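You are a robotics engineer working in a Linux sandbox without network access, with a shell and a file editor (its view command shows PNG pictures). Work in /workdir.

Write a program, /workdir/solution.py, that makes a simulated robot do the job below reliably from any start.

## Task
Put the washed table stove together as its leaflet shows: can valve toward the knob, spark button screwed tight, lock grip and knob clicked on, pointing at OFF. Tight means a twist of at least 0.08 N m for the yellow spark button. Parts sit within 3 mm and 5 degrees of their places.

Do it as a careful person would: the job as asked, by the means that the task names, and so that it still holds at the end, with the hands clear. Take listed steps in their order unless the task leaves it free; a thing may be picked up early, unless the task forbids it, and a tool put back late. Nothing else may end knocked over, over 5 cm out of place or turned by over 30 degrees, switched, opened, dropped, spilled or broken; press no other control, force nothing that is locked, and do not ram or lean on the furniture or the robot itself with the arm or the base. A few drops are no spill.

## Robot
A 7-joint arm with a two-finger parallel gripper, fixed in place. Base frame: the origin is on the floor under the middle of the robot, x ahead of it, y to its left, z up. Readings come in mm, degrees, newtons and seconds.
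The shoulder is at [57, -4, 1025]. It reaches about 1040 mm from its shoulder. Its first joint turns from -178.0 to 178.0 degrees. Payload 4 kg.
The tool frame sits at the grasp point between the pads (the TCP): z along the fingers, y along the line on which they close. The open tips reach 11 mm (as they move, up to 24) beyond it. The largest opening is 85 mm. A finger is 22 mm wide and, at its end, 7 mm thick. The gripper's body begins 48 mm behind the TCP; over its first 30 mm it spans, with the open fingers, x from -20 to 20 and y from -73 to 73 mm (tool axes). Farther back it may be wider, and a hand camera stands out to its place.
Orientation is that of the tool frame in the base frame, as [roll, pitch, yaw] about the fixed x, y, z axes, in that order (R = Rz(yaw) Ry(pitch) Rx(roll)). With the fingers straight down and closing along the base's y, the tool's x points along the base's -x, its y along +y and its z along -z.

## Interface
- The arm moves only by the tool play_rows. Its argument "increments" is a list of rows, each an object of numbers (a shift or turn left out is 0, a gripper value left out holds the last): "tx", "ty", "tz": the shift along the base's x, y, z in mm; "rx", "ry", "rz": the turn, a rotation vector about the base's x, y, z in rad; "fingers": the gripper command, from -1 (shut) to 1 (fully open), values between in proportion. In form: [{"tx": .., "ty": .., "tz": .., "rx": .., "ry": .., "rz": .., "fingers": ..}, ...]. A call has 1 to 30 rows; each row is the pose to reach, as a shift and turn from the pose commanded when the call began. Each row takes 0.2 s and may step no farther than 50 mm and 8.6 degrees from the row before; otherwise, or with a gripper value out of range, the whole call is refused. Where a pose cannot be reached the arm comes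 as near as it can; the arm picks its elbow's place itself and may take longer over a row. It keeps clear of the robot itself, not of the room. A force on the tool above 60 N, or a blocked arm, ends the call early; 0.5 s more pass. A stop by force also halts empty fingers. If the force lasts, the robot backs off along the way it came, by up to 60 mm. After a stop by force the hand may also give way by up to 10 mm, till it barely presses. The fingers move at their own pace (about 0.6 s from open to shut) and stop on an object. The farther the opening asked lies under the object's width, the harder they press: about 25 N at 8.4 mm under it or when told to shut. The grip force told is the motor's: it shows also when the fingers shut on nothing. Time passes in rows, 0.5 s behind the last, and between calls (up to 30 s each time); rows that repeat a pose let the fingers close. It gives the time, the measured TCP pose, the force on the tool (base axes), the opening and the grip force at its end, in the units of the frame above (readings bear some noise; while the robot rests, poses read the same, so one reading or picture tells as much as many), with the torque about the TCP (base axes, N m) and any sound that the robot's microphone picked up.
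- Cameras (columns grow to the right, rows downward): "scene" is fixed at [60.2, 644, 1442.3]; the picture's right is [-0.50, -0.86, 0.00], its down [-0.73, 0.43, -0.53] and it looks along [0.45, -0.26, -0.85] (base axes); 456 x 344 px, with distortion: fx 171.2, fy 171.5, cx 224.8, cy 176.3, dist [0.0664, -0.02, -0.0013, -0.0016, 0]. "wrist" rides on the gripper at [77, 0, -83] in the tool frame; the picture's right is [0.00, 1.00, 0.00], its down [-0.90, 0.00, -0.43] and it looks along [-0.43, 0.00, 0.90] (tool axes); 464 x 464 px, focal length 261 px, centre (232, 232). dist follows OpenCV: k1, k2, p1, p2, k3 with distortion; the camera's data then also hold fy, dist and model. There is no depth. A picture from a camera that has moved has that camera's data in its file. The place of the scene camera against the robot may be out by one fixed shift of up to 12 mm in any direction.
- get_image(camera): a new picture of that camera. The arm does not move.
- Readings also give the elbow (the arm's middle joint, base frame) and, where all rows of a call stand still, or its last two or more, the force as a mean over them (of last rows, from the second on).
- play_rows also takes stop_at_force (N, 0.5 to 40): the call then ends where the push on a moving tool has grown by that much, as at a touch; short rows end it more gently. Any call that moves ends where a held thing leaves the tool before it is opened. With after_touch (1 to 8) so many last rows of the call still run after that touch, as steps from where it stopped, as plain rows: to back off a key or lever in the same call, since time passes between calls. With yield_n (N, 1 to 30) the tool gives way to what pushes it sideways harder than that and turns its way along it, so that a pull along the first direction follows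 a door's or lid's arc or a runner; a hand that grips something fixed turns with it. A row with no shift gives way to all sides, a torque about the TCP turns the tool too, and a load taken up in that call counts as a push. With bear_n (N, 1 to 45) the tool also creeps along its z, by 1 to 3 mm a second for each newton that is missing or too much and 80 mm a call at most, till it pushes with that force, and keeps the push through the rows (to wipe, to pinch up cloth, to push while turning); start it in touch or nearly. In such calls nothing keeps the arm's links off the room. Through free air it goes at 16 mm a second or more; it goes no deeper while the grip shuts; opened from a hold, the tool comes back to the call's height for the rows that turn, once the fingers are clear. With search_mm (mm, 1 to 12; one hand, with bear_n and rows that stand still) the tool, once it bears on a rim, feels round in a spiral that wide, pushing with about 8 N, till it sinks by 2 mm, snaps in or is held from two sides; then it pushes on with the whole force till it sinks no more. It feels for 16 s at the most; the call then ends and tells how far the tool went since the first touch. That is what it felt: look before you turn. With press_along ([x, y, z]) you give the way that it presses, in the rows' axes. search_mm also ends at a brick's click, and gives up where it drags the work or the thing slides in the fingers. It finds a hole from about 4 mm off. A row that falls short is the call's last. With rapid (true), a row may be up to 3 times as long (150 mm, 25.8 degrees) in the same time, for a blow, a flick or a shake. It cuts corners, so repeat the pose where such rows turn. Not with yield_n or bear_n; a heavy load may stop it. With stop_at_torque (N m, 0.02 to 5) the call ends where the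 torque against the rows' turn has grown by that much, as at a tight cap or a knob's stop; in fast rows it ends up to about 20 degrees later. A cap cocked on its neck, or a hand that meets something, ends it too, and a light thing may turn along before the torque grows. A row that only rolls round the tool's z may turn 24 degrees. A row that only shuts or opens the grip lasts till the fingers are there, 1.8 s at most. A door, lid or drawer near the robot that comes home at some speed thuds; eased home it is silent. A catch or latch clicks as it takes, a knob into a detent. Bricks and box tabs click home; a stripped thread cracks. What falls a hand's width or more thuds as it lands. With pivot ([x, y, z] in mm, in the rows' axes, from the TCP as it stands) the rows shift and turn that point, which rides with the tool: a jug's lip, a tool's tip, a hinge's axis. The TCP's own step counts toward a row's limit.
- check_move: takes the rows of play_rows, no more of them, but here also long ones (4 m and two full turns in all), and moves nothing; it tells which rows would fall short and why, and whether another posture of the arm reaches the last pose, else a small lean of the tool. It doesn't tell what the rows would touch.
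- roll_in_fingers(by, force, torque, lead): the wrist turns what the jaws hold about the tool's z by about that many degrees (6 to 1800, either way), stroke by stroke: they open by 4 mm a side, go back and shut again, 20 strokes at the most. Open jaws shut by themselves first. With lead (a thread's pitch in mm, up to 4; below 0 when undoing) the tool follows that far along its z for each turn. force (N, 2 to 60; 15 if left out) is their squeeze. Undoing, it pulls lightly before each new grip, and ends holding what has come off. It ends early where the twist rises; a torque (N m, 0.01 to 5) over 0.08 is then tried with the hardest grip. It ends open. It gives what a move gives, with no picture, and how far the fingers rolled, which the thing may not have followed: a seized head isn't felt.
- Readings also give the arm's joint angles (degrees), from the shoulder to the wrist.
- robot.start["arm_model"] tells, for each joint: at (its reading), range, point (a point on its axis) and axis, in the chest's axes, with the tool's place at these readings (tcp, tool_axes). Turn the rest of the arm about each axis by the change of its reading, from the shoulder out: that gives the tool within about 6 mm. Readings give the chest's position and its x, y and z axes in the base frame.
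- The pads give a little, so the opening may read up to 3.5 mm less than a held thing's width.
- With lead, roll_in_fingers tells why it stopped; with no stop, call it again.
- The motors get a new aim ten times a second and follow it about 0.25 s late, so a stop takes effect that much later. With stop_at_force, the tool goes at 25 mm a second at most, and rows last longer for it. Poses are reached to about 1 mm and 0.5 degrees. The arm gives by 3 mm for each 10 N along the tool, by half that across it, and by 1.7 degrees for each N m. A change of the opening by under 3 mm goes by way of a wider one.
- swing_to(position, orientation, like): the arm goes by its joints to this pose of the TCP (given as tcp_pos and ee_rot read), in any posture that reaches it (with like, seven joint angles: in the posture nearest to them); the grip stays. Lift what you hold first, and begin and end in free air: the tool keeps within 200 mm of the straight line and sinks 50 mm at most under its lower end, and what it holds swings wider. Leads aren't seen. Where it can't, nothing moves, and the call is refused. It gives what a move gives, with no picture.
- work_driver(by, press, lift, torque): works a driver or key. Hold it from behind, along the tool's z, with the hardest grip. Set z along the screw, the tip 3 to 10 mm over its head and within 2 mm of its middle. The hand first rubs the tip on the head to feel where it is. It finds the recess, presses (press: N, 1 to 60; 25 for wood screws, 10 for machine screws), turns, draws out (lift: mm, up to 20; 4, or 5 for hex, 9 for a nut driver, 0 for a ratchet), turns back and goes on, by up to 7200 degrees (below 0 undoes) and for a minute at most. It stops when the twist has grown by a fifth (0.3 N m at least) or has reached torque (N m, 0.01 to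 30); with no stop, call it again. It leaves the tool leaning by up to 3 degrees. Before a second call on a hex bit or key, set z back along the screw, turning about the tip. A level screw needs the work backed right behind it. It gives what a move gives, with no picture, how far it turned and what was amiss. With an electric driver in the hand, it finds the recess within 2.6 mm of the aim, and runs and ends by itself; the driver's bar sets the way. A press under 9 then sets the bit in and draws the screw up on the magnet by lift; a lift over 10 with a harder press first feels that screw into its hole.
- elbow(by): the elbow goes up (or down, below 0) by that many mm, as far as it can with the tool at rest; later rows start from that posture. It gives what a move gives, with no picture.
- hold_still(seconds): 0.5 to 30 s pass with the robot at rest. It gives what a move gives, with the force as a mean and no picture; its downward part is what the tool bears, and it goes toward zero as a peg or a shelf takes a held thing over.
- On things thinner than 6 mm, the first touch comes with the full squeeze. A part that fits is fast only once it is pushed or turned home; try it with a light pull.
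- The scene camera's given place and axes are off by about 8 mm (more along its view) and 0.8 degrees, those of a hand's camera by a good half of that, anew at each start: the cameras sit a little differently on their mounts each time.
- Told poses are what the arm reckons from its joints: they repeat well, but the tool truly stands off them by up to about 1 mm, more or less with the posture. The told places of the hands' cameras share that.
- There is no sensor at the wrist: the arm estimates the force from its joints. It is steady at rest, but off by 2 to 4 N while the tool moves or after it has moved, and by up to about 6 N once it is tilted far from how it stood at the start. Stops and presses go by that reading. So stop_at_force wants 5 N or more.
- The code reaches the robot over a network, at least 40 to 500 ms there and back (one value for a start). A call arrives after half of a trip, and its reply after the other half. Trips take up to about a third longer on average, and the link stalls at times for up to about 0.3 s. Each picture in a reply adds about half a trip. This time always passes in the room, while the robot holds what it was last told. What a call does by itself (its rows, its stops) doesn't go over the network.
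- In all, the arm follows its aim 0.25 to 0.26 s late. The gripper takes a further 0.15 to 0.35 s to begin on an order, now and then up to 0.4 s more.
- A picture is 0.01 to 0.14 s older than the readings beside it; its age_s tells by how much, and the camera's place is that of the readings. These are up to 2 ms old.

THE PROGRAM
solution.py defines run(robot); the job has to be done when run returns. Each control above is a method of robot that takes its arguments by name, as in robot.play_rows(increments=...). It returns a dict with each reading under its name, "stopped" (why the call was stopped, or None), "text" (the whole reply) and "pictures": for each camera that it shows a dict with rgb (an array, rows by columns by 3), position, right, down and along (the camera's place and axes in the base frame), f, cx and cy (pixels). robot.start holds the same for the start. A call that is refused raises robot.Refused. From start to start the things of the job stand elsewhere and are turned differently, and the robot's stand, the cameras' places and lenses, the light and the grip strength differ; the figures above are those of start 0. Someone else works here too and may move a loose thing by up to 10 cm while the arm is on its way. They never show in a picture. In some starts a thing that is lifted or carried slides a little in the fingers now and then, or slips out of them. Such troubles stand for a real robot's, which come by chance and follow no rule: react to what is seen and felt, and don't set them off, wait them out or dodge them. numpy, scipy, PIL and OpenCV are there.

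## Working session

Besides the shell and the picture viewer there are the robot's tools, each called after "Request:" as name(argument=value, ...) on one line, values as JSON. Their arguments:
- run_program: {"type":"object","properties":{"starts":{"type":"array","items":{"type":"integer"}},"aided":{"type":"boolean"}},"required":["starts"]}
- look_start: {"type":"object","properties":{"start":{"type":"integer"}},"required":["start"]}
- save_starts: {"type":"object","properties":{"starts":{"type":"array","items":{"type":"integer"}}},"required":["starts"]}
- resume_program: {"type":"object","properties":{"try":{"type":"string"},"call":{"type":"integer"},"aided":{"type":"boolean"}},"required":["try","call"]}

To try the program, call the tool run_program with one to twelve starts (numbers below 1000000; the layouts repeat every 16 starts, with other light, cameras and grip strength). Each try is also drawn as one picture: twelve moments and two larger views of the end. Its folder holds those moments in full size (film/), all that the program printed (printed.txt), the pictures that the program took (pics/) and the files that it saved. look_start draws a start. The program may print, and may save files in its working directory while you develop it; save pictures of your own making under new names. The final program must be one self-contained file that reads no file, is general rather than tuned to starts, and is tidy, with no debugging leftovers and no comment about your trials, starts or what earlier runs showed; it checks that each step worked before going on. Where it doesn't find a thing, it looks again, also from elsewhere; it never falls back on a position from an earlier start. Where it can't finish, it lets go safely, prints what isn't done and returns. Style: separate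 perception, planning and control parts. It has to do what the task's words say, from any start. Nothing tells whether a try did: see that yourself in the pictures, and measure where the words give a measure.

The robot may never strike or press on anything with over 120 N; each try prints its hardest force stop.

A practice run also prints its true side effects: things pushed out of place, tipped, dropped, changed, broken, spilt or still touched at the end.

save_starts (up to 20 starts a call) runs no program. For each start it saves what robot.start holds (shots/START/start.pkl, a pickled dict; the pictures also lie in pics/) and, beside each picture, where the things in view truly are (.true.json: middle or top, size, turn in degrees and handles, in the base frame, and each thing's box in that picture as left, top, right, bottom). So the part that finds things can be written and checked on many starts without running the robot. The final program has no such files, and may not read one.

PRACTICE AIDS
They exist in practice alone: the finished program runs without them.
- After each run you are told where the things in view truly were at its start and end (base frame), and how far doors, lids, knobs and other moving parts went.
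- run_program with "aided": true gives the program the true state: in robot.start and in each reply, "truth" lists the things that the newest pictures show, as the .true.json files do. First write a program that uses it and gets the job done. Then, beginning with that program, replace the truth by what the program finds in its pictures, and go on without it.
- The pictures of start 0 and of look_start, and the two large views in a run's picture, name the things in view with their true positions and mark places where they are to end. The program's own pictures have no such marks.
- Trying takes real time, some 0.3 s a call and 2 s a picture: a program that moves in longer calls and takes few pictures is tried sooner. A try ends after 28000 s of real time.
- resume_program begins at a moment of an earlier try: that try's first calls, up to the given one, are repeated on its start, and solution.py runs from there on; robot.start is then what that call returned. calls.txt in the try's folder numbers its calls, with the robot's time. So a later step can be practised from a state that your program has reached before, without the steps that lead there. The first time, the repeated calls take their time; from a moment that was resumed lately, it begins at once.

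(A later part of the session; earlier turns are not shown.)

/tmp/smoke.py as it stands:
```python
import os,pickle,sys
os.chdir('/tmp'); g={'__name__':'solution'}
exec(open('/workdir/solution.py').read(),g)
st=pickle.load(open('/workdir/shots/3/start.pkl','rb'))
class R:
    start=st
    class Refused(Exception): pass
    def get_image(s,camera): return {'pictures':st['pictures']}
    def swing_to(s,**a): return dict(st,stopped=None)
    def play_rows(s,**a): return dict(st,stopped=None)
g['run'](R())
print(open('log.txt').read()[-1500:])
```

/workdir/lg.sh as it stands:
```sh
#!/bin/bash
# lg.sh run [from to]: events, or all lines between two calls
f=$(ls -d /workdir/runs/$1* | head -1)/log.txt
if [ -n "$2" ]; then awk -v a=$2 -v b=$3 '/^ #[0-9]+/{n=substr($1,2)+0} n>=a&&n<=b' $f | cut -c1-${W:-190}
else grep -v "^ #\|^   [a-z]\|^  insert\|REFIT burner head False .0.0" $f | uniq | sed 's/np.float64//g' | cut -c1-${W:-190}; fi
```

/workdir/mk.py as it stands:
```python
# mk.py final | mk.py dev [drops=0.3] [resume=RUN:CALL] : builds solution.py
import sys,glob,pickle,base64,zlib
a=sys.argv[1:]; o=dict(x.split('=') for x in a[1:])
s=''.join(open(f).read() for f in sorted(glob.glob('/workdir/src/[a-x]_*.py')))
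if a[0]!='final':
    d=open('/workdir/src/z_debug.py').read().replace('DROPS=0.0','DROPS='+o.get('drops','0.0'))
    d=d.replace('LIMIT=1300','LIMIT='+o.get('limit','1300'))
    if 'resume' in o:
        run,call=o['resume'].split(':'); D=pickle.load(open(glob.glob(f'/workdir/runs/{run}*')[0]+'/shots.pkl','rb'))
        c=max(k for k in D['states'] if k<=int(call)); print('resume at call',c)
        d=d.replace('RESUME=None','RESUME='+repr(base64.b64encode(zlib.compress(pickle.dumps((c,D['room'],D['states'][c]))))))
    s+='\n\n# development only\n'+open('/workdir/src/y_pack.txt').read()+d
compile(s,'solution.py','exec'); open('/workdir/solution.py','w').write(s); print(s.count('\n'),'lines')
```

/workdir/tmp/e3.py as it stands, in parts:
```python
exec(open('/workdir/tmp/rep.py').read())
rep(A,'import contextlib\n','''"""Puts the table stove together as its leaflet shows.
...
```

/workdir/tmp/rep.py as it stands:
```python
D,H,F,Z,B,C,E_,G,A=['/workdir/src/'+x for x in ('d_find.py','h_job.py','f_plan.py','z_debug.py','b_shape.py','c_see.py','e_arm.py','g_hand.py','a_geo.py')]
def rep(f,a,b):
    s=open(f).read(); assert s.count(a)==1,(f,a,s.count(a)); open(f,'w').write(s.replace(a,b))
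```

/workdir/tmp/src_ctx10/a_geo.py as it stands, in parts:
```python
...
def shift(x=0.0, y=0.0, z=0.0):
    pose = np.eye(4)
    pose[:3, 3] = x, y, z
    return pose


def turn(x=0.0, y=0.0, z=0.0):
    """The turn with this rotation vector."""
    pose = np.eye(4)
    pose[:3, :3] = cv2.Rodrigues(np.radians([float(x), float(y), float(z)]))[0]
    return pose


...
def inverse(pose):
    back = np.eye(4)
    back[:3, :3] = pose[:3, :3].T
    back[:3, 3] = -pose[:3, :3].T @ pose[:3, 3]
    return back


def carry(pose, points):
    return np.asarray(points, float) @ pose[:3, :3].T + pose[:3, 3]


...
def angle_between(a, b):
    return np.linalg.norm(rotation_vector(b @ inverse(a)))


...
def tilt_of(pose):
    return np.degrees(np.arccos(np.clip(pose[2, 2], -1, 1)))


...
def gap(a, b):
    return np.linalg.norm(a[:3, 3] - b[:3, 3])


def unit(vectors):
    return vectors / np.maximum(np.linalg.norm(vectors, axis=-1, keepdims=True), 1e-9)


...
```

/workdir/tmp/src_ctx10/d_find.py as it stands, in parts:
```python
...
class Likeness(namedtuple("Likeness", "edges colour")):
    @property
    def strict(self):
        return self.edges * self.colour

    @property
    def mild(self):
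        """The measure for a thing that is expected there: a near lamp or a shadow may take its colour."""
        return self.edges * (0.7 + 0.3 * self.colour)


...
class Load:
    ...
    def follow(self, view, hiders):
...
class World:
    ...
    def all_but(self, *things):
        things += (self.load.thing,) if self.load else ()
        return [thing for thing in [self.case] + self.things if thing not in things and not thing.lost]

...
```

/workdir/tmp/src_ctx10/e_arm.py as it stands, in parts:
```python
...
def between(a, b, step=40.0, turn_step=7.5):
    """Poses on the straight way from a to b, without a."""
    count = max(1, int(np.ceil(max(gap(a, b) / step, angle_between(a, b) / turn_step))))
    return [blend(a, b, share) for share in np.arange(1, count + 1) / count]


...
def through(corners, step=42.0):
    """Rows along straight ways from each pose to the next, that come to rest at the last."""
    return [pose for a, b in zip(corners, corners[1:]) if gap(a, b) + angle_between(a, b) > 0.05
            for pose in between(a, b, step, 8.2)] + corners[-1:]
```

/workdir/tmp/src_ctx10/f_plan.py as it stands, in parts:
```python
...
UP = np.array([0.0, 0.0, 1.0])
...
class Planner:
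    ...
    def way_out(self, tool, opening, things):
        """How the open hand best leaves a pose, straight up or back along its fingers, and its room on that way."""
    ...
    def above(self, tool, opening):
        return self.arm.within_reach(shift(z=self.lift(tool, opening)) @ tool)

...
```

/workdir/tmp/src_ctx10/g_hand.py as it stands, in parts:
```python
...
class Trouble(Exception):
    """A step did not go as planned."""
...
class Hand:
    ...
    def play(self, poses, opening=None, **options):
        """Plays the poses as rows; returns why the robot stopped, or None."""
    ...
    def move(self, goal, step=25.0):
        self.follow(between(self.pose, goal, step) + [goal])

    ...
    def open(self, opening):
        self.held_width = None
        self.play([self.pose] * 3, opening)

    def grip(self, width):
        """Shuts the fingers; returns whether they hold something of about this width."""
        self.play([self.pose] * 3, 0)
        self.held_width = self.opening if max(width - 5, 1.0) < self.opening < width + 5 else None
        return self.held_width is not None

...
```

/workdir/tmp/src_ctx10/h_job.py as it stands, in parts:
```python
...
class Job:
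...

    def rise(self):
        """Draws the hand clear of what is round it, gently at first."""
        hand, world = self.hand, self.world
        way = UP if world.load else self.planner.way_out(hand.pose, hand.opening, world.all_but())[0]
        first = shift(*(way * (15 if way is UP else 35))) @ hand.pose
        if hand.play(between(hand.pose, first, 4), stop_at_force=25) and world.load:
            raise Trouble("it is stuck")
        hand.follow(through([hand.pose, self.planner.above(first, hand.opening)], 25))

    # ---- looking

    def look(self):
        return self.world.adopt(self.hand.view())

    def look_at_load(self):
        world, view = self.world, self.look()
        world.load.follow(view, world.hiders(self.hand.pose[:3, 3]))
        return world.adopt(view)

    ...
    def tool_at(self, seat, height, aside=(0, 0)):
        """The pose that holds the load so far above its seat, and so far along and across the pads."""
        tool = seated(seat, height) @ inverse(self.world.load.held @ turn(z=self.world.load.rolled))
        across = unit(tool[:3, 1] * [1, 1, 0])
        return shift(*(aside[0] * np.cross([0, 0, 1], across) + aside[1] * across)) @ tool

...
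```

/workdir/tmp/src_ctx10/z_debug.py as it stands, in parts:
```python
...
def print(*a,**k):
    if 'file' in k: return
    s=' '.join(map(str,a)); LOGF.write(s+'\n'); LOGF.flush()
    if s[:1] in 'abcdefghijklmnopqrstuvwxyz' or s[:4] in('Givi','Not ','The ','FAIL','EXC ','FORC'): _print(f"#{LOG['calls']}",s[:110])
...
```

View /workdir/tmp/v.png

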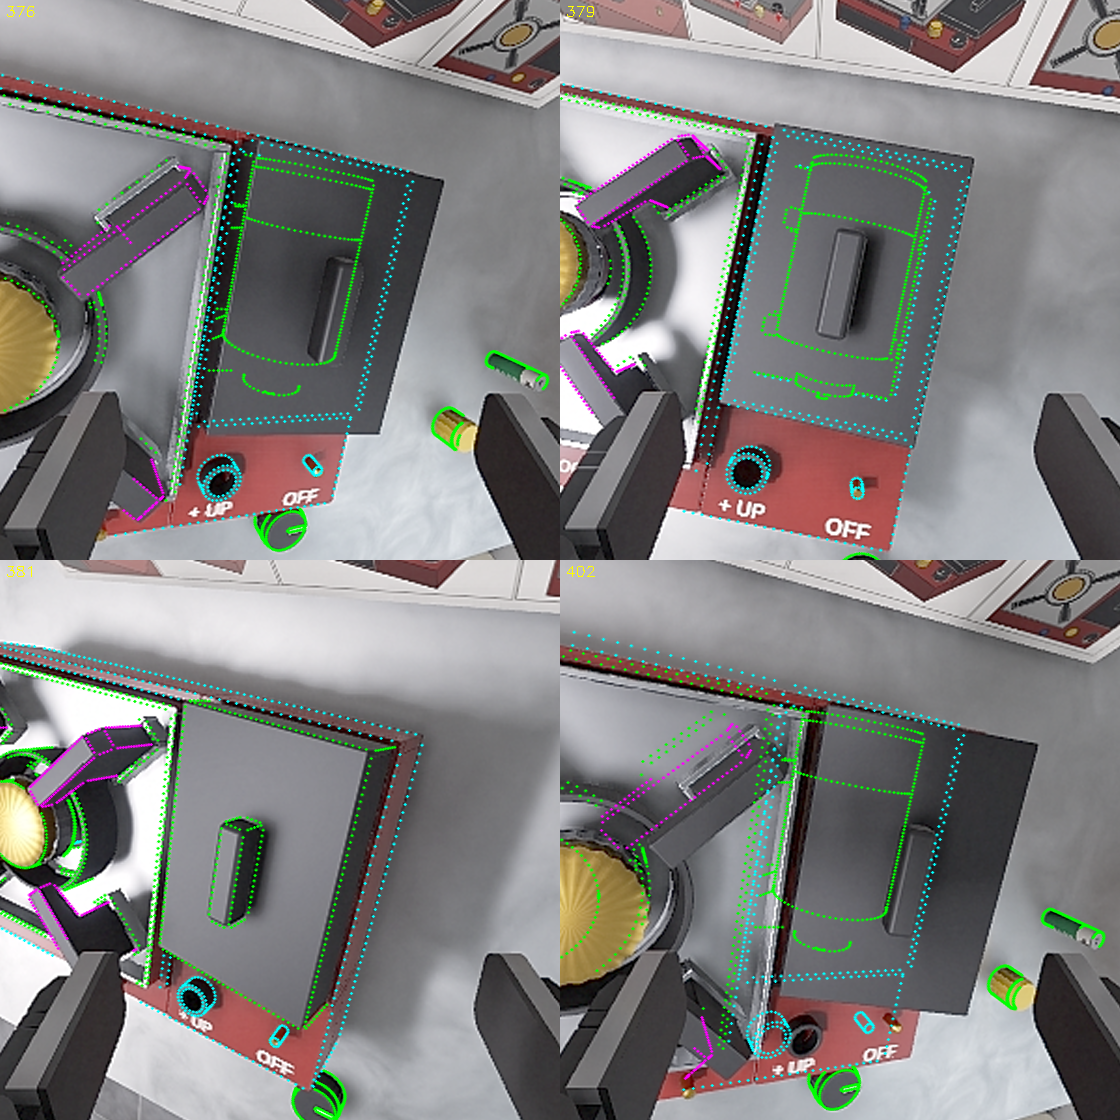

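```bash
cd /workdir; python - <<'E'
import glob,re,collections
st=collections.defaultdict(list)
for f in glob.glob('runs/02[0-9]_start*/log.txt'):
    kind=None; prev=None
    for l in open(f):
        m=re.match(r'PLAN #\d+ (\D+) \d+s',l)
        if m: kind=m.group(1)
        m=re.match(r' #(\d+) (\S+) t=\d+ z=(\S+) F=\[\s*(\S+)\s+(\S+)\s+(\S+)\s*\] w=(\S+)/(\S+)',l)
        if m:
            c,n,z,fx,fy,fz,w,g=m.groups(); cur=(float(z),float(fz),float(w),float(g))
            if prev and n=='play_4' and cur[3]>15 and cur[2]>1 and 4<cur[0]-prev[0]<18: st[kind].append((cur[1],round(cur[1]-prev[1],1),f[5:17],c))
            prev=cur
for k,v in st.items(): v.sort(); print(k,len(v),v[:4])
E
```

```text
drip pan 78 [(-5.8, -4.7, '024_start98/', '65'), (-4.9, -6.7, '020_start57/', '41'), (-4.4, -6.7, '021_start60/', '40'), (-4.2, -6.4, '022_start78/', '40')]
burner head 60 [(-3.5, -2.3, '029_start105', '82'), (-3.5, -1.9, '022_start80/', '62'), (-3.4, -1.1, '020_start57/', '67'), (-3.1, -4.1, '020_start59/', '63')]
burner cap 58 [(-5.1, -4.6, '020_start57/', '89'), (-3.9, -3.6, '024_start95/', '113'), (-3.4, -2.6, '020_start52/', '125'), (-3.3, -2.3, '024_start95/', '91')]
wind ring 65 [(-5.6, -5.0, '021_start70/', '475'), (-5.0, -2.0, '024_start98/', '135'), (-3.6, -2.1, '020_start57/', '111'), (-3.5, -3.8, '022_start74/', '109')]
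pot support 300 [(-4.8, -2.8, '020_start57/', '206'), (-4.7, -4.6, '029_start107', '250'), (-4.5, -3.7, '020_start57/', '135'), (-4.3, -1.6, '024_start98/', '495')]
can cradle 53 [(-4.8, -5.8, '021_start63/', '424'), (-3.9, -3.1, '029_start107', '363'), (-3.8, -2.1, '020_start57/', '230'), (-3.5, -4.2, '021_start69/', '275')]
gas can 54 [(-7.0, -3.9, '020_start51/', '249'), (-6.6, -3.3, '024_start98/', '545'), (-6.3, -4.3, '024_start95/', '304'), (-5.6, -3.7, '020_start57/', '257')]
can cover 66 [(-16.1, -2.5, '029_start103', '392'), (-15.9, -1.0, '029_start103', '394'), (-15.3, -16.1, '029_start103', '390'), (-15.1, -16.3, '029_start103', '549')]
battery 58 [(-2.8, -1.7, '029_start107', '458'), (-2.7, -2.7, '021_start67/', '418'), (-2.6, -0.5, '021_start63/', '506'), (-2.3, -2.9, '021_start69/', '402')]
spark button 62 [(-4.6, -3.5, '020_start57/', '330'), (-4.0, -1.9, '024_start98/', '667'), (-3.2, -5.5, '020_start52/', '426'), (-2.5, -3.1, '022_start74/', '334')]
lock grip 64 [(-4.3, -0.7, '024_start96/', '733'), (-3.9, -1.4, '024_start98/', '699'), (-3.8, -2.7, '020_start57/', '361'), (-3.8, -2.4, '024_start98/', '708')]
gas knob 88 [(-3.4, -1.2, '024_start98/', '781'), (-3.1, -1.7, '024_start98/', '746'), (-3.0, -2.3, '029_start107', '566'), (-2.6, -0.4, '020_start57/', '383')]
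```

```bash
cd /workdir; sed -n 18,102p src/a_geo.py
```

```text
from scipy.spatial.transform import Rotation


# ======================================================================================
# Geometry. A pose is a 4 x 4 matrix; lengths are in mm and angles in degrees.
# ======================================================================================

def shift(x=0.0, y=0.0, z=0.0):
    pose = np.eye(4)
    pose[:3, 3] = x, y, z
    return pose


def turn(x=0.0, y=0.0, z=0.0):
    """The turn with this rotation vector."""
    pose = np.eye(4)
    pose[:3, :3] = cv2.Rodrigues(np.radians([float(x), float(y), float(z)]))[0]
    return pose


def twist(six):
    return shift(*six[:3]) @ turn(*six[3:])


def flat(x, y, z, yaw=0.0):
    return shift(x, y, z) @ turn(z=yaw)


def inverse(pose):
    back = np.eye(4)
    back[:3, :3] = pose[:3, :3].T
    back[:3, 3] = -pose[:3, :3].T @ pose[:3, 3]
    return back


def carry(pose, points):
    return np.asarray(points, float) @ pose[:3, :3].T + pose[:3, 3]


def rotation_vector(pose):
    return Rotation.from_matrix(pose[:3, :3]).as_rotvec(degrees=True)


def blend(a, b, share):
    """The pose at this share of the way from a to b."""
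    way, rotation = b[:3, 3] - a[:3, 3], rotation_vector(b @ inverse(a))
    return shift(*(a[:3, 3] + way * share)) @ turn(*(rotation * share)) @ shift(*-a[:3, 3]) @ a


def angle_between(a, b):
    return np.linalg.norm(rotation_vector(b @ inverse(a)))


def yaw_of(pose):
    return np.degrees(np.arctan2(pose[1, 0], pose[0, 0]))


def tilt_of(pose):
    return np.degrees(np.arccos(np.clip(pose[2, 2], -1, 1)))


def wrap(angle, period=360.0):
    return (angle + period / 2) % period - period / 2


def gap(a, b):
    return np.linalg.norm(a[:3, 3] - b[:3, 3])


def unit(vectors):
    return vectors / np.maximum(np.linalg.norm(vectors, axis=-1, keepdims=True), 1e-9)


def some(array, most):
    """At most so many rows, evenly chosen."""
    return array[np.linspace(0, len(array) - 1, min(len(array), most)).astype(int)]


def circle(radius, z, count):
    angle = np.arange(count) * 2 * np.pi / count
    return np.c_[radius * np.cos(angle), radius * np.sin(angle), np.full(count, z)]


def rectangle(x0, x1, y0, y1, z):
    return np.array([[x0, y0, z], [x1, y0, z], [x1, y1, z], [x0, y1, z]], float)
```

```bash
cd /workdir; grep -n "def between" -A18 src/e_arm.py; python - <<'E'
exec(open('/workdir/tmp/rep.py').read())
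rep(G,'''    @property
    def joints(self):''','''    @property
    def burden(self):
        return -self.reading["wrist_force"][2]

    @property
    def joints(self):''')
rep(H,'''    def rise(self):
        """Draws the hand clear of what is round it, gently at first."""
        hand, world = self.hand, self.world
        way = UP if world.load else self.planner.way_out(hand.pose, hand.opening, world.all_but())[0]
        first = shift(*(way * (15 if way is UP else 35))) @ hand.pose
        if hand.play(between(hand.pose, first, 4), stop_at_force=25) and world.load:
            raise Trouble("it is stuck")
        hand.follow(''','''    def loosen(self):
        """Lifts the load a little and returns that pose; a wedged load is first tipped further about its low edge."""
        hand, load, start = self.hand, self.world.load, self.hand.pose
        pose = start @ load.held
        corners, tip = carry(pose, load.thing.kind.corners), unit(np.cross(UP, pose[:3, 2])) * min(tilt_of(pose), 6)
        pivot = shift(*corners[corners[:, 2].argmin()])
        for share in range(3):
            tipped = pivot @ turn(*tip * share) @ inverse(pivot) @ start
            rows = between(hand.pose, tipped, 2) * bool(share) + between(tipped, shift(z=15) @ tipped, 4)
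            if not hand.play(rows, stop_at_force=25) and hand.burden < 11:
                return rows[-1]
            hand.move(tipped)
        hand.open(self.plan.grip.loose)
        raise Trouble("it is stuck")

    def rise(self):
        """Draws the hand clear of what is round it, gently at first."""
        hand, world = self.hand, self.world
        if world.load:
            first = self.loosen()
        else:
            way = self.planner.way_out(hand.pose, hand.opening, world.all_but())[0]
            first = shift(*(way * (15 if way is UP else 35))) @ hand.pose
            hand.play(between(hand.pose, first, 4), stop_at_force=25)
        hand.follow(''')
E
python mk.py dev resume=029_start103:381 limit=440
```

```text
79:def between(a, b, step=40.0, turn_step=7.5):
80-    """Poses on the straight way from a to b, without a."""
81-    count = max(1, int(np.ceil(max(gap(a, b) / step, angle_between(a, b) / turn_step))))
82-    return [blend(a, b, share) for share in np.arange(1, count + 1) / count]
83-
84-
85-def crossing(arm, start, roll, goal, step):
86-    """Poses from the start, where the last joint reads roll, to the goal, turning as the wrist's joints allow."""
87-    first, last = arm.joints(start), arm.joints(goal)
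88-    first[6] = roll + wrap(first[6] - roll)
89-    count = int(max(gap(start, goal) / step, np.abs(last - first).max() / 7)) + 1
90-    return [shift(*(start[:3, 3] * (1 - k) + goal[:3, 3] * k)) @ arm.orientation(first * (1 - k) + last * k)
91-            for k in np.arange(count + 1) / count]
92-
93-
94-def through(corners, step=42.0):
95-    """Rows along straight ways from each pose to the next, that come to rest at the last."""
96-    return [pose for a, b in zip(corners, corners[1:]) if gap(a, b) + angle_between(a, b) > 0.05
97-            for pose in between(a, b, step, 8.2)] + corners[-1:]
resume at call 381
2427 lines
```

Request:
resume_program(try="029_start103", call=381, aided=true)

```text
start 103: the program ran to its end; ended at 714 s after 60 calls; force stops 0; side effects: none; picture: runs/030_start103/film.png
truly, at the start (base frame, mm): red stove case middle [365.0, 571.0, 777.0], turned -48.0 degrees; steel drip pan middle [185.0, 804.0, 749.0], turned -51.0 degrees; grey burner head middle [37.0, 720.0, 762.0], turned -116.0 degrees; brass burner cap middle [140.0, 547.0, 748.0], turned 55.0 degrees; black wind ring middle [60.0, 601.0, 753.0], turned -50.0 degrees; pot support middle [91.0, 493.0, 764.0], turned 151.0 degrees; pot support middle [221.0, 459.0, 764.0], turned -59.0 degrees; pot support middle [358.0, 272.0, 764.0], turned -146.0 degrees; pot support middle [202.0, 379.0, 764.0], turned 137.0 degrees; grey can cradle middle [540.0, 393.0, 754.0], turned -42.0 degrees; orange gas can middle [421.0, 338.0, 805.0], turned -129.0 degrees; black can cover middle [709.0, 331.0, 762.0], turned 13.0 degrees; green battery middle [566.0, 302.0, 765.0], turned -180.0 degrees; gas knob middle [344.0, 359.0, 749.0], turned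 47.0 degrees; blue lock grip middle [553.0, 205.0, 752.0], turned -61.0 degrees; yellow spark button middle [496.0, 290.0, 753.0], turned 35.0 degrees
truly, at the end (base frame, mm): red stove case middle [368.0, 569.0, 777.0], turned -48.0 degrees; steel drip pan middle [343.0, 614.0, 807.0], turned 132.0 degrees; grey burner head middle [343.0, 617.0, 815.0], turned -113.0 degrees; brass burner cap middle [343.0, 616.0, 834.0], turned 134.0 degrees; black wind ring middle [342.0, 614.0, 815.0], turned 146.0 degrees; pot support middle [346.0, 682.0, 826.0], turned 87.0 degrees; pot support middle [409.0, 612.0, 826.0], turned -3.0 degrees; pot support middle [100.0, 494.0, 764.0], turned 0.0 degrees; pot support middle [276.0, 618.0, 826.0], turned 177.0 degrees; black can cover middle [449.0, 526.0, 832.0], turned 131.0 degrees; green battery middle [566.0, 302.0, 765.0], turned -180.0 degrees; gas knob middle [344.0, 359.0, 749.0], turned 47.0 degrees; blue lock grip middle [553.0, 205.0, 752.0], turned -61.0 degrees; yellow spark button middle [496.0, 290.0, 753.0], turned 35.0 degrees; drying stand middle [43.0, 746.0, 750.0], turned -44.0 degrees
#396 can cover: it is stuck
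#441 EXC  burner cap RuntimeError: limit
#441 end: cpu 43 wall 652 rss 327
```

```bash
cd /workdir; W=200 ./lg.sh 030_start103 382 432 | grep -v "pic$\|swing" | cut -c1-170
```

```text
 #382 play_7 t=600 z=882.3 F=[1.  0.2 0.4] w=30.0/0.0 q3=5 q7=-15  
   refit can cover 0.79 [0.79, 1.0] [0.0, 0.5, 0.0, -0.0, -0.0, 0.1] err [0.2, -2.3, -1.6] tilt 6.3/7
 #384 play_2 t=601 z=880.0 F=[1.2 0.5 0.5] w=30.0/0.1 q3=5 q7=-15  
   refit can cover 0.74 [0.74, 1.0] [0.2, -0.4, 0.0, 0.0, 0.0, -0.1] err [0.3, -1.9, -1.6] tilt 6.3/7
 #386 play_2 t=602 z=873.0 F=[-0.9  0.7 -0.1] w=30.0/0.1 q3=5 q7=-16  
 #387 play_6 t=604 z=852.3 F=[0.2 2.4 0.9] w=30.0/0.0 q3=5 q7=-16  
 #388 play_3 t=606 z=853.3 F=[-1.9  3.6  0.2] w=13.9/32.6 q3=5 q7=-16  
   refit can cover 0.75 [0.75, 1.0] [-0.1, 0.5, -0.3, -0.0, -0.0, -0.0] err [-0.0, -2.4, -1.9] tilt 6.2/7
 #390 play_4 t=608 z=857.0 F=[ -1.9   3.4 -15.3] w=13.9/32.4 q3=5 q7=-16  
 #391 play_2 t=609 z=855.0 F=[ -2.4   1.6 -12.8] w=13.9/32.5 q3=4 q7=-15  
 #392 play_8 t=611 z=876.8 F=[ -2.8   3.4 -16.3] w=13.9/33.3 q3=8 q7=-19  
 #393 play_2 t=612 z=864.2 F=[  3.9   0.4 -11.5] w=13.9/32.5 q3=8 q7=-19  
 #394 play_10 t=615 z=873.9 F=[  2.1   2.3 -15.1] w=14.4/32.8 q3=11 q7=-23  
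 #395 play_2 t=616 z=864.9 F=[ 3.7  0.2 -9.2] w=13.9/33.3 q3=11 q7=-23  
 #396 play_3 t=618 z=865.6 F=[0.7 3.  1. ] w=17.3/0.1 q3=11 q7=-23  
can cover: it is stuck
  LET_GO #396
 #397 play_3 t=620 z=865.5 F=[0.9 2.6 1.1] w=17.3/0.0 q3=11 q7=-23  
 #398 play_4 t=621 z=880.4 F=[ 0.3  1.5 -0.6] w=17.3/0.1 q3=10 q7=-22  
 #399 play_2 t=622 z=893.3 F=[-0.6  2.2  0.9] w=17.3/0.1 q3=11 q7=-22  
  REVIEW #399
 #400 play_4 t=624 z=937.6 F=[-0.2  1.6  1.4] w=85.2/0.0 q3=12 q7=-18  
 #402 play_8 t=626 z=951.7 F=[ 1.3  0.4 -0.2] w=85.2/0.1 q3=-2 q7=-1  
 #404 play_8 t=629 z=936.2 F=[ 0.3 -0.8 -0.1] w=85.2/0.2 q3=-15 q7=16  
   follow stove case True [0.43, 1.0] [0.51, 1.0] [0.4, 0.8, 0.0, 0.0, 0.0, -0.0] err [-1.5, 1.0, 1.4] tilt 0.0/0
   RECOVER can cover 0.61 6s seats 2 [(0.61, 22), (0.61, 22), (0.61, 22), (0.61, 22), (0.59, 22), (0.56, 18)] at [88.0, 31.8, 92.7] err [-0.2, -1.5, -1.8] tilt 22.8/21
 #406 play_9 t=639 z=937.2 F=[-0.8  1.8  0.8] w=85.2/0.1 q3=10 q7=-18  
 #408 play_7 t=641 z=942.9 F=[ 0.5  0.7 -0.6] w=85.2/0.0 q3=-4 q7=-4  
 #410 play_7 t=644 z=937.6 F=[ 1.6 -1.1 -0.9] w=85.2/0.0 q3=-18 q7=15  
   RECOVER can cover 0.69 5s seats 2 [(0.69, 22), (0.69, 22), (0.66, 20), (0.38, 16), (0.38, 4), (0.32, 15)] at [88.1, 32.0, 92.2] err [-0.0, -1.4, -2.3] tilt 22.9/21
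   sits wind ring True [0.69, 1.0] [2.3, 0.1] [0.77, 1.0] [3.9, 1.2] err [-0.8, 1.6, -2.2] tilt 0.2/0
   SITS pot support False [0.42, 1.0] [1.9, 0.6] [0.85, 1.0] [4.9, 1.0] err [-2.2, 2.7, -2.0] tilt 0.2/0
   SITS burner cap False [0.68, 1.0] [2.8, 0.1] [0.77, 1.0] [3.9, 1.8] err [-1.7, 2.2, -1.5] tilt 0.1/0
   SITS pot support False [0.56, 1.0] [2.6, 0.4] [0.67, 1.0] [3.9, 0.7] err [-1.9, 1.3, -2.1] tilt 0.2/0
   refit can cover 0.64 [0.64, 1.0] [-0.1, -0.2, -0.0, 0.0, 0.0, -0.0] err [0.2, -1.4, -2.3] tilt 22.9/21
   RECOVER pot support 0.84 9s seats 0 [(0.84, 1), (0.84, 1), (0.68, 2), (0.64, 1), (0.31, 180), (0.16, 180)] at [0.2, -35.5, 87.0] err [1.1, -0.8, -0.4] tilt 1.3/0
   RECOVER pot support 0.68 8s seats 0 [(0.68, 2), (0.68, 0), (0.67, 0), (0.64, 1), (0.31, 180), (0.16, 180)] at [-0.7, 58.5, 87.3] err [0.6, -2.5, -0.2] tilt 2.7/0
   RECOVER burner cap 0.77 2s seats 1 [(0.77, 2), (0.76, 2), (0.76, 1), (0.62, 12), (0.6, 11), (0.41, 165)] at [-49.0, 12.8, 94.7] err [0.4, -1.0, -0.7] tilt 2.0/0
PLAN #411 pot support 1s cost 1.0 grip 0.0 w11.5/29.5 lean 1>0 tilt 1>0 drop 0 TO TABLE [0.2, -35.5, 87.0]
 #412 play_11 t=674 z=886.4 F=[ 1.1 -0.6 -0.1] w=29.5/0.1 q3=-12 q7=18  
   refit pot support 0.71 [0.71, 1.0] [-0.0, -0.7, 0.0, -0.0, 0.0, 0.2] err [0.4, -0.8, -0.4] tilt 1.3/0
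 #414 play_2 t=676 z=886.3 F=[ 1.3  0.7 -0.1] w=29.5/0.0 q3=-12 q7=18  
   refit pot support 0.73 [0.73, 1.0] [0.0, 0.7, -0.0, -0.0, 0.0, 0.3] err [1.1, -0.8, -0.4] tilt 1.3/0
 #416 play_2 t=677 z=879.3 F=[-0.3 -0.3  0. ] w=29.5/0.1 q3=-12 q7=18  
 #417 play_7 t=679 z=854.2 F=[0.1 0.5 1.8] w=29.5/0.0 q3=-12 q7=18  
 #418 play_3 t=681 z=854.4 F=[-0.2  0.7  1.8] w=12.0/32.5 q3=-12 q7=18  
   refit pot support 0.8 [0.8, 1.0] [0.2, -0.6, -0.2, -0.1, -0.3, -0.0] err [0.6, -0.8, -0.6] tilt 1.1/0
 #420 play_4 t=683 z=869.3 F=[ 0.6  0.  -1.2] w=12.0/32.6 q3=-12 q7=18  
 #421 play_4 t=684 z=926.0 F=[ 0.3  0.6 -1.6] w=12.0/32.6 q3=-13 q7=18  
 #422 play_14 t=688 z=815.5 F=[ 0.9 -0.3  0.4] w=12.0/32.7 q3=-34 q7=72  
   held n=85 0.82/0.83 [0.0, 0.0, -0.0] 0.0deg roll 0.0 over seat [-0.5, -0.3, 24.0] err [0.6, -1.5, -0.5] tilt 0.2/1
 #426 play_2 t=692 z=802.8 F=[ 0.   0.2 -0.1] w=12.0/33.0 q3=-3 q7=95  
   held n=85 0.83/0.83 [-0.0, -0.0, 0.0] 0.0deg roll 0.0 over seat [-0.7, -1.3, 11.1] err [0.4, -1.4, -0.4] tilt 0.2/1
 #428 play_2 t=694 z=796.0 F=[-0.1 -0.7  0.6] w=12.0/32.9 q3=-3 q7=95  
 #429 play_5 t=695 z=792.4 F=[ 0.3 -1.2  6.6] w=12.0/32.8 q3=-3 q7=95  
   held n=85 0.82/0.83 [0.0, 0.0, -0.0] 0.0deg roll 0.0 over seat [-0.0, -0.1, 1.0] err [0.1, -1.2, -0.4] tilt 0.2/1
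  insert pot support True 2 calls
 #431 play_3 t=698 z=792.5 F=[0.1 1.  0.3] w=16.8/0.0 q3=-3 q7=95  
 #432 play_4 t=699 z=804.8 F=[ 0.4  0.4 -0.2] w=16.8/0.1 q3=-3 q7=95  
```

```bash
cd /workdir; python - <<'E'
exec(open('/workdir/tmp/rep.py').read())
s=open(H).read(); a=s.index('    def loosen(self):'); b=s.index('        hand.follow(through([hand.pose, self.planner.above(first')
open(H,'w').write(s[:a]+'''    def rise(self):
        """Draws the hand clear of what is round it, gently at first."""
        hand, world, start = self.hand, self.world, self.hand.pose
        way = UP if world.load else self.planner.way_out(start, hand.opening, world.all_but())[0]
        first = shift(*(way * (15 if way is UP else 35))) @ start
        if (hand.play(between(start, first, 4), stop_at_force=25) or hand.burden > 11) and world.load:
            self.leave_stuck(start)
            raise Trouble("it is stuck")
'''+s[b:])
rep(H,'''    # ---- looking
''','''    def leave_stuck(self, start):
        """Takes the pull off a stuck load, presses it home if it is wedged near its seat, and lets go of it."""
        hand, plan = self.hand, self.plan
        for _ in range(3):
            hand.move(start)
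        home = self.tool_at(plan.seat, -2)
        if gap(start, home) < 15 and angle_between(start, home) < 15:
            hand.play(between(start, home, 1, 1), stop_at_force=25)
        hand.open(plan.grip.loose)

    # ---- looking
''')
E
python mk.py dev resume=029_start103:381 limit=412
```

```text
resume at call 381
2421 lines
```

Request:
resume_program(try="029_start103", call=381, aided=true)

```text
start 103: the program ran to its end; ended at 643 s after 32 calls; force stops 0; side effects: st cover is still touched; st cover does not stay where it was left; picture: runs/031_start103/film.png
truly, at the start (base frame, mm): red stove case middle [365.0, 571.0, 777.0], turned -48.0 degrees; steel drip pan middle [185.0, 804.0, 749.0], turned -51.0 degrees; grey burner head middle [37.0, 720.0, 762.0], turned -116.0 degrees; brass burner cap middle [140.0, 547.0, 748.0], turned 55.0 degrees; black wind ring middle [60.0, 601.0, 753.0], turned -50.0 degrees; pot support middle [91.0, 493.0, 764.0], turned 151.0 degrees; pot support middle [221.0, 459.0, 764.0], turned -59.0 degrees; pot support middle [358.0, 272.0, 764.0], turned -146.0 degrees; pot support middle [202.0, 379.0, 764.0], turned 137.0 degrees; grey can cradle middle [540.0, 393.0, 754.0], turned -42.0 degrees; orange gas can middle [421.0, 338.0, 805.0], turned -129.0 degrees; black can cover middle [709.0, 331.0, 762.0], turned 13.0 degrees; green battery middle [566.0, 302.0, 765.0], turned -180.0 degrees; gas knob middle [344.0, 359.0, 749.0], turned 47.0 degrees; blue lock grip middle [553.0, 205.0, 752.0], turned -61.0 degrees; yellow spark button middle [496.0, 290.0, 753.0], turned 35.0 degrees
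truly, at the end (base frame, mm): red stove case middle [365.0, 571.0, 781.0], turned -48.0 degrees; steel drip pan middle [339.0, 617.0, 810.0], turned 132.0 degrees; grey burner head middle [340.0, 620.0, 818.0], turned -113.0 degrees; brass burner cap middle [339.0, 620.0, 837.0], turned 134.0 degrees; black wind ring middle [338.0, 618.0, 818.0], turned 146.0 degrees; pot support middle [342.0, 685.0, 827.0], turned 87.0 degrees; pot support middle [405.0, 615.0, 830.0], turned -3.0 degrees; pot support middle [335.0, 550.0, 830.0], turned -93.0 degrees; pot support middle [272.0, 622.0, 827.0], turned 177.0 degrees; black can cover middle [449.0, 525.0, 830.0], turned 131.0 degrees; green battery middle [566.0, 302.0, 765.0], turned -180.0 degrees; gas knob middle [344.0, 359.0, 749.0], turned 47.0 degrees; blue lock grip middle [553.0, 205.0, 752.0], turned -61.0 degrees; yellow spark button middle [496.0, 290.0, 753.0], turned 35.0 degrees; stove leaflet middle [616.0, 684.0, 873.0], turned -45.0 degrees; stained membrane filter middle [668.0, 187.0, 816.0], turned -45.0 degrees
#395 can cover: it is stuck
#413 EXC  can cover RuntimeError: limit
#413 end: cpu 6 wall 67 rss 176
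```

```bash
cd /workdir; W=200 ./lg.sh 031_start103 388 432 | grep -v "pic$\|swing" | cut -c1-170
```

```text
 #388 play_3 t=606 z=852.5 F=[-0.4  2.8  1. ] w=13.9/33.0 q3=5 q7=-16  
   refit can cover 0.77 [0.77, 1.0] [-0.1, 0.1, -0.4, -0.0, 0.0, -0.1] err [-0.0, -2.4, -2.0] tilt 6.3/7
 #390 play_4 t=608 z=857.2 F=[ -2.8   3.4 -15.5] w=13.9/33.0 q3=5 q7=-16  
 #391 play_2 t=609 z=854.2 F=[ -3.    2.3 -12.4] w=13.9/33.0 q3=5 q7=-16  
 #392 play_2 t=610 z=853.6 F=[ -3.5   0.9 -12.9] w=13.9/32.9 q3=5 q7=-16  
 #393 play_2 t=611 z=853.7 F=[ -3.1   2.4 -11.3] w=13.9/32.8 q3=5 q7=-16  
 #394 play_7 t=613 z=854.7 F=[-3.9  3.9 -2.8] w=14.9/32.7 q3=2 q7=-12  
 #395 play_3 t=615 z=854.9 F=[0.1 1.1 0.1] w=16.8/0.0 q3=1 q7=-12  
can cover: it is stuck
  LET_GO #395
 #396 play_3 t=616 z=854.8 F=[0.2 1.4 0. ] w=16.8/0.0 q3=1 q7=-12  
 #397 play_4 t=618 z=867.8 F=[0.8 2.1 0. ] w=16.8/0.0 q3=1 q7=-12  
 #398 play_2 t=619 z=890.6 F=[0.8 1.  0.6] w=16.8/0.1 q3=1 q7=-12  
  REVIEW #398
 #399 play_5 t=620 z=937.6 F=[1.3 1.3 0.2] w=85.2/0.0 q3=11 q7=-17  
 #401 play_7 t=623 z=951.2 F=[ 1.5  1.  -0.4] w=85.2/0.1 q3=-3 q7=-2  
 #403 play_7 t=625 z=936.6 F=[-0.2 -0.9 -0.7] w=85.2/0.0 q3=-16 q7=16  
   follow stove case True [0.52, 1.0] [0.53, 1.0] [0.7, 0.8, 0.0, 0.0, 0.0, 0.2] err [-0.3, -1.3, 1.4] tilt 0.0/0
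   RECOVER can cover 0.76 3s seats 2 [(0.76, 6), (0.75, 6), (0.75, 6), (0.75, 6), (0.67, 8), (0.42, 11)] at [92.4, 33.0, 81.7] err [1.0, -1.9, -1.8] tilt 6.8/7
   sits wind ring True [0.8, 1.0] [1.1, 0.2] [0.81, 1.0] [1.3, 0.8] err [1.3, -0.7, -2.2] tilt 0.2/0
   sits pot support True [0.72, 1.0] [0.6, 0.9] [0.85, 1.0] [1.9, 0.8] err [0.1, 0.4, -2.0] tilt 0.2/0
   sits burner cap True [0.79, 1.0] [0.7, 0.2] [0.78, 1.0] [0.7, 1.5] err [0.4, -1.1, -1.5] tilt 0.1/0
   sits pot support True [0.63, 1.0] [0.2, 0.1] [0.67, 1.0] [1.4, 0.5] err [0.2, -1.8, -2.1] tilt 0.2/0
   refit can cover 0.75 [0.75, 1.0] [-0.0, 0.0, -0.0, 0.0, 0.0, -0.0] err [1.0, -1.9, -1.8] tilt 6.8/7
PLAN #404 can cover 1s cost 0.7 grip 0.7 w50/68 lean 7>0 tilt 7>0 drop 0  [92.4, 33.0, 81.7]
 #405 play_20 t=635 z=876.9 F=[0.5 1.4 1.2] w=67.9/0.2 q3=19 q7=-99  
   refit can cover 0.61 [0.63, 0.89] [1.0, -0.0, 0.1, -0.0, -0.0, 0.1] err [0.4, -1.2, -1.8] tilt 6.8/7
 #407 play_2 t=636 z=874.0 F=[0.4 0.6 0.8] w=67.9/0.0 q3=19 q7=-98  
   refit can cover 0.69 [0.72, 0.83] [0.1, -0.0, 0.0, -0.0, -0.0, 0.0] err [0.3, -1.1, -1.8] tilt 6.8/7
 #409 play_2 t=637 z=867.8 F=[0.9 1.  1. ] w=67.9/0.1 q3=19 q7=-99  
 #410 play_5 t=639 z=850.9 F=[-0.2  1.4  1.2] w=67.9/0.0 q3=18 q7=-98  
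 #411 play_3 t=641 z=850.8 F=[-0.8  0.   1.1] w=49.9/32.6 q3=18 q7=-98  
   refit can cover 0.69 [0.69, 1.0] [-0.0, 0.1, -0.2, -0.3, 0.2, -0.0] err [0.2, -1.2, -1.9] tilt 7.1/7
 #413 play_4 t=643 z=858.4 F=[ -0.5   2.  -15.6] w=49.9/33.0 q3=19 q7=-99  
Traceback (most recent call last):
    File "solution.py", line 2412, in run
      try: job.assemble()
           ~~~~~~~~~~~~^^
    File "solution.py", line 2250, in assemble
      self.attempt(kind)
      ~~~~~~~~~~~~^^^^^^
    File "solution.py", line 2300, in <lambda>
      old=getattr(cls,name); setattr(cls,name,lambda self,*a,**k: f(old,self,*a,**k))
                                                                  ~^^^^^^^^^^^^^^^^^
    File "solution.py", line 2393, in _
      LOG['tag']=kind.name; LOG['states'][LOG['calls']]=pack(self,robot=self.hand.robot,room=self.world.room,reading=self.hand.reading); return old(self,kind)
                                                                                                                                                ~~~^^^^^^^^^^^
    File "solution.py", line 2229, in attempt
      self.pick(plan)
      ~~~~~~~~~^^^^^^
    File "solution.py", line 2061, in pick
      self.rise()
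      ~~~~~~~~~^^
    File "solution.py", line 1889, in rise
      self.leave_stuck(start)
      ~~~~~~~~~~~~~~~~^^^^^^^
    File "solution.py", line 1897, in leave_stuck
      hand.move(start)
      ~~~~~~~~~^^^^^^^
    File "solution.py", line 1810, in move
      self.follow(between(self.pose, goal, step) + [goal])
      ~~~~~~~~~~~^^^^^^^^^^^^^^^^^^^^^^^^^^^^^^^^^^^^^^^^^
    File "solution.py", line 2300, in <lambda>
      old=getattr(cls,name); setattr(cls,name,lambda self,*a,**k: f(old,self,*a,**k))
                                                                  ~^^^^^^^^^^^^^^^^^
    File "solution.py", line 2383, in _
      return old(self,poses,opening)
    File "solution.py", line 1805, in follow
      stopped = self.play(poses, opening)
    File "solution.py", line 1794, in play
      stopped = self.call("play_rows", increments=rows, **options)
    File "solution.py", line 1775, in call
      self.reading = getattr(self.robot, control)(**arguments)
                     ~~~~~~~~~~~~~~~~~~~~~~~~~~~~^^^^^^^^^^^^^
    File "solution.py", line 2306, in f
      if LOG['calls']>LIMIT or time.time()-LOG['t0']>4200: raise RuntimeError('limit')
                                                           ^^^^^^^^^^^^^^^^^^^^^^^^^^^
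EXC  can cover RuntimeError: limit
end: cpu 6 wall 67 rss 176
```

```bash
cd /workdir; python - <<'E'
exec(open('/workdir/tmp/rep.py').read())
rep(H,'''    def leave_stuck(self, start):''','''    def leave_stuck(self):''')
rep(H,'''        for _ in range(3):
            hand.move(start)
        home = self.tool_at(plan.seat, -2)
        if gap(start, home) < 15 and angle_between(start, home) < 15:
            hand.play(between(start, home, 1, 1), stop_at_force=25)
''','''        hand.play(between(hand.pose, shift(z=-15) @ hand.pose, 4), stop_at_force=25)
        if gap(hand.pose, home := self.tool_at(plan.seat, 0)) < 12 and angle_between(hand.pose, home) < 15:
            hand.play(between(hand.pose, home, 2) + between(home, shift(z=-10) @ home, 2), stop_at_force=25)
''')
rep(H,'''        hand, world, start = self.hand, self.world, self.hand.pose
        way = UP if world.load else self.planner.way_out(start, hand.opening, world.all_but())[0]
        first = shift(*(way * (15 if way is UP else 35))) @ start
        if (hand.play(between(start, first, 4), stop_at_force=25) or hand.burden > 11) and world.load:
            self.leave_stuck(start)
''','''        hand, world = self.hand, self.world
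        way = UP if world.load else self.planner.way_out(hand.pose, hand.opening, world.all_but())[0]
        first = shift(*(way * (15 if way is UP else 35))) @ hand.pose
        if (hand.play(between(hand.pose, first, 4), stop_at_force=25) or hand.burden > 11) and world.load:
            self.leave_stuck()
''')
E
python mk.py dev resume=029_start103:381 limit=404; sed -i 's/print(traceback.format_exc().replace(.\\n.,.\\n  .)); //' solution.py
```

```text
resume at call 381
2419 lines
```

Request:
resume_program(try="029_start103", call=381, aided=true)

```text
start 103: the program ran to its end; ended at 635 s after 24 calls; force stops 0; side effects: none; picture: runs/032_start103/film.png
truly, at the start (base frame, mm): red stove case middle [365.0, 571.0, 777.0], turned -48.0 degrees; steel drip pan middle [185.0, 804.0, 749.0], turned -51.0 degrees; grey burner head middle [37.0, 720.0, 762.0], turned -116.0 degrees; brass burner cap middle [140.0, 547.0, 748.0], turned 55.0 degrees; black wind ring middle [60.0, 601.0, 753.0], turned -50.0 degrees; pot support middle [91.0, 493.0, 764.0], turned 151.0 degrees; pot support middle [221.0, 459.0, 764.0], turned -59.0 degrees; pot support middle [358.0, 272.0, 764.0], turned -146.0 degrees; pot support middle [202.0, 379.0, 764.0], turned 137.0 degrees; grey can cradle middle [540.0, 393.0, 754.0], turned -42.0 degrees; orange gas can middle [421.0, 338.0, 805.0], turned -129.0 degrees; black can cover middle [709.0, 331.0, 762.0], turned 13.0 degrees; green battery middle [566.0, 302.0, 765.0], turned -180.0 degrees; gas knob middle [344.0, 359.0, 749.0], turned 47.0 degrees; blue lock grip middle [553.0, 205.0, 752.0], turned -61.0 degrees; yellow spark button middle [496.0, 290.0, 753.0], turned 35.0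 degrees
truly, at the end (base frame, mm): red stove case middle [366.0, 570.0, 777.0], turned -48.0 degrees; steel drip pan middle [340.0, 616.0, 807.0], turned 132.0 degrees; grey burner head middle [341.0, 618.0, 815.0], turned -113.0 degrees; brass burner cap middle [340.0, 618.0, 834.0], turned 134.0 degrees; black wind ring middle [339.0, 616.0, 815.0], turned 146.0 degrees; pot support middle [344.0, 684.0, 826.0], turned 87.0 degrees; pot support middle [406.0, 613.0, 826.0], turned -3.0 degrees; pot support middle [336.0, 549.0, 826.0], turned -93.0 degrees; pot support middle [273.0, 620.0, 826.0], turned 177.0 degrees; black can cover middle [451.0, 523.0, 821.0], turned 131.0 degrees; green battery middle [566.0, 302.0, 765.0], turned -180.0 degrees; gas knob middle [344.0, 359.0, 749.0], turned 47.0 degrees; blue lock grip middle [553.0, 205.0, 752.0], turned -61.0 degrees; yellow spark button middle [496.0, 290.0, 753.0], turned 35.0 degrees; stove leaflet middle [616.0, 684.0, 873.0], turned -45.0 degrees; stained membrane filter middle [668.0, 187.0, 816.0], turned -45.0 degrees
#393 can cover: it is stuck
#405 EXC  can cover RuntimeError: limit
#405 end: cpu 6 wall 63 rss 177
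```

```bash
cd /workdir; W=200 ./lg.sh 032_start103 388 432 | grep -v "pic$\|swing" | cut -c1-170 | head -28
```

```text
 #388 play_3 t=606 z=852.7 F=[0.1 2.2 1.1] w=13.9/32.6 q3=5 q7=-16  
   refit can cover 0.7 [0.7, 1.0] [0.1, 0.3, -0.1, 0.2, 0.2, -0.1] err [0.5, -1.8, -1.8] tilt 6.4/7
 #390 play_4 t=608 z=859.6 F=[ -2.5   2.7 -16. ] w=14.4/32.4 q3=5 q7=-16  
 #391 play_4 t=609 z=853.7 F=[-3.6 -1.3 -2.4] w=13.9/32.5 q3=5 q7=-16  
 #392 play_8 t=611 z=853.4 F=[-10.6  -7.3  17. ] w=15.1/33.3 q3=2 q7=-12  
 #393 play_3 t=614 z=853.6 F=[1.3 0.7 1.6] w=16.8/0.1 q3=2 q7=-13  
can cover: it is stuck
  LET_GO #393
 #394 play_3 t=615 z=853.4 F=[1.1 0.9 1.1] w=16.8/0.1 q3=2 q7=-13  
 #395 play_4 t=616 z=853.0 F=[0.8 1.3 1.7] w=16.8/0.0 q3=1 q7=-12  
 #396 play_3 t=618 z=890.9 F=[1.4 0.7 0.3] w=16.8/0.1 q3=2 q7=-13  
  REVIEW #396
 #397 play_5 t=620 z=937.2 F=[1.7 1.1 0.9] w=85.2/0.1 q3=11 q7=-18  
 #399 play_8 t=622 z=951.6 F=[1.1 1.4 0.7] w=85.2/0.0 q3=-3 q7=-2  
 #401 play_8 t=624 z=936.3 F=[ 0.6 -0.9  0.2] w=85.2/0.1 q3=-16 q7=16  
   follow stove case True [0.52, 1.0] [0.52, 1.0] [0.5, -0.6, 0.0, 0.0, 0.0, -0.2] err [-0.5, -1.1, 1.4] tilt 0.0/0
   RECOVER can cover 0.76 3s seats 2 [(0.76, 6), (0.75, 6), (0.75, 6), (0.75, 6), (0.73, 6), (0.53, 5)] at [92.7, 32.7, 81.4] err [0.5, -1.6, -1.1] tilt 6.2/7
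   sits wind ring True [0.76, 1.0] [0.9, 0.3] [0.77, 1.0] [0.9, 1.2] err [0.4, -0.3, -2.2] tilt 0.2/0
   sits pot support True [0.6, 1.0] [0.7, 0.8] [0.83, 1.0] [2.5, 0.9] err [-0.2, -0.2, -2.0] tilt 0.2/0
   sits burner cap True [0.74, 1.0] [0.6, 0.2] [0.79, 1.0] [1.3, 1.7] err [0.5, -0.8, -1.5] tilt 0.1/0
   sits pot support True [0.56, 1.0] [0.2, 0.3] [0.61, 1.0] [2.0, 1.7] err [0.3, -0.9, -2.1] tilt 0.2/0
   refit can cover 0.76 [0.76, 1.0] [0.0, -0.0, 0.0, 0.0, 0.0, -0.0] err [0.5, -1.6, -1.1] tilt 6.2/7
PLAN #402 can cover 1s cost 0.7 grip 0.7 w50/68 lean 6>0 tilt 6>0 drop 0  [92.6, 32.7, 81.4]
 #403 play_20 t=634 z=877.4 F=[ 0.3 -0.1  0.9] w=67.9/0.1 q3=19 q7=-99  
   refit can cover 0.6 [0.62, 0.9] [1.0, 0.2, 0.1, 0.0, 0.0, -0.0] err [-0.2, -1.0, -1.1] tilt 6.2/7
 #405 play_2 t=635 z=873.2 F=[-0.4  0.6  0.4] w=67.9/0.2 q3=18 q7=-99  
EXC  can cover RuntimeError: limit
end: cpu 6 wall 63 rss 177
```

```bash
cd /workdir; python - <<'E'
exec(open('/workdir/tmp/rep.py').read())
s=open(H).read(); a=s.index('    def leave_stuck(self):'); b=s.index('    # ---- looking')
open(H,'w').write(s[:a]+s[b:])
rep(H,'''            self.leave_stuck()
''','''            hand.play(between(hand.pose, shift(z=-15) @ hand.pose, 4), stop_at_force=25)
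            hand.open(self.plan.grip.loose)
''')
rep(H,'''"""Draws the hand clear of what is round it, gently at first."""''','''"""Draws the hand clear of what is round it, gently at first; a load that is stuck is left where it is."""''')
rep(G,'''    def burden(self):
''','''    def burden(self):
        """The downward force on the tool."""
''')
E
python mk.py dev >/dev/null; python /tmp/smoke.py 2>&1 | tail -2; python mk.py final; cp solution.py tmp/final_B.py; rm -rf tmp/src_ctx10; cp -r src tmp/src_ctx10
awk 'length>120' solution.py | wc -l; python - <<'E'
import ast,re,collections
s=open('/workdir/solution.py').read(); t=ast.parse(s)
names=[n.name for n in ast.walk(t) if isinstance(n,(ast.FunctionDef,ast.ClassDef))]
for n in t.body:
    if isinstance(n,ast.Assign):
        names+=[x.id for tt in n.targets for x in ast.walk(tt) if isinstance(x,ast.Name)]
    if isinstance(n,(ast.Import,ast.ImportFrom)): names+=[a.asname or a.name for a in n.names]
print([n for n in names if len(re.findall(r'\b'+re.escape(n)+r'\b',s))<2])
print(re.findall(r'.*(?:\bopen\(["\']|truth|pickle|print\().*',s))
E
head -20 solution.py; diff tmp/final_A.py solution.py | grep -c '^[<>]'
```

```text
end: cpu 59 wall 47 rss 333

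2259 lines
0
['run']
['    def imprint(self):', '        self.imprint = Trace(view, view.camera, thing.kind.shape, thing.pose, [], 3.5).imprint()', '                print(f"{kind.name}: {trouble}")', '        print(f"Giving up: {reason}.")', '    print("Not fitted: " + ", ".join(kind.name for kind in job.due()) if job.due() else "The stove is put together.")']
"""Puts the table stove together as its leaflet shows.

Perception   lays edge models of the stove and its parts over the pictures of the hand's camera (View, World, Load).
Planning     chooses grips, seats and ways that the arm can reach and that keep clear of everything (Arm, Planner).
Control      fits one part after the other with guarded moves, and checks each step (Hand, Job).
"""
import contextlib
import functools
import heapq
import itertools
import operator
from collections import Counter, namedtuple

import cv2
import numpy as np
from scipy import ndimage
from scipy.spatial import ConvexHull
from scipy.spatial.transform import Rotation


105
```

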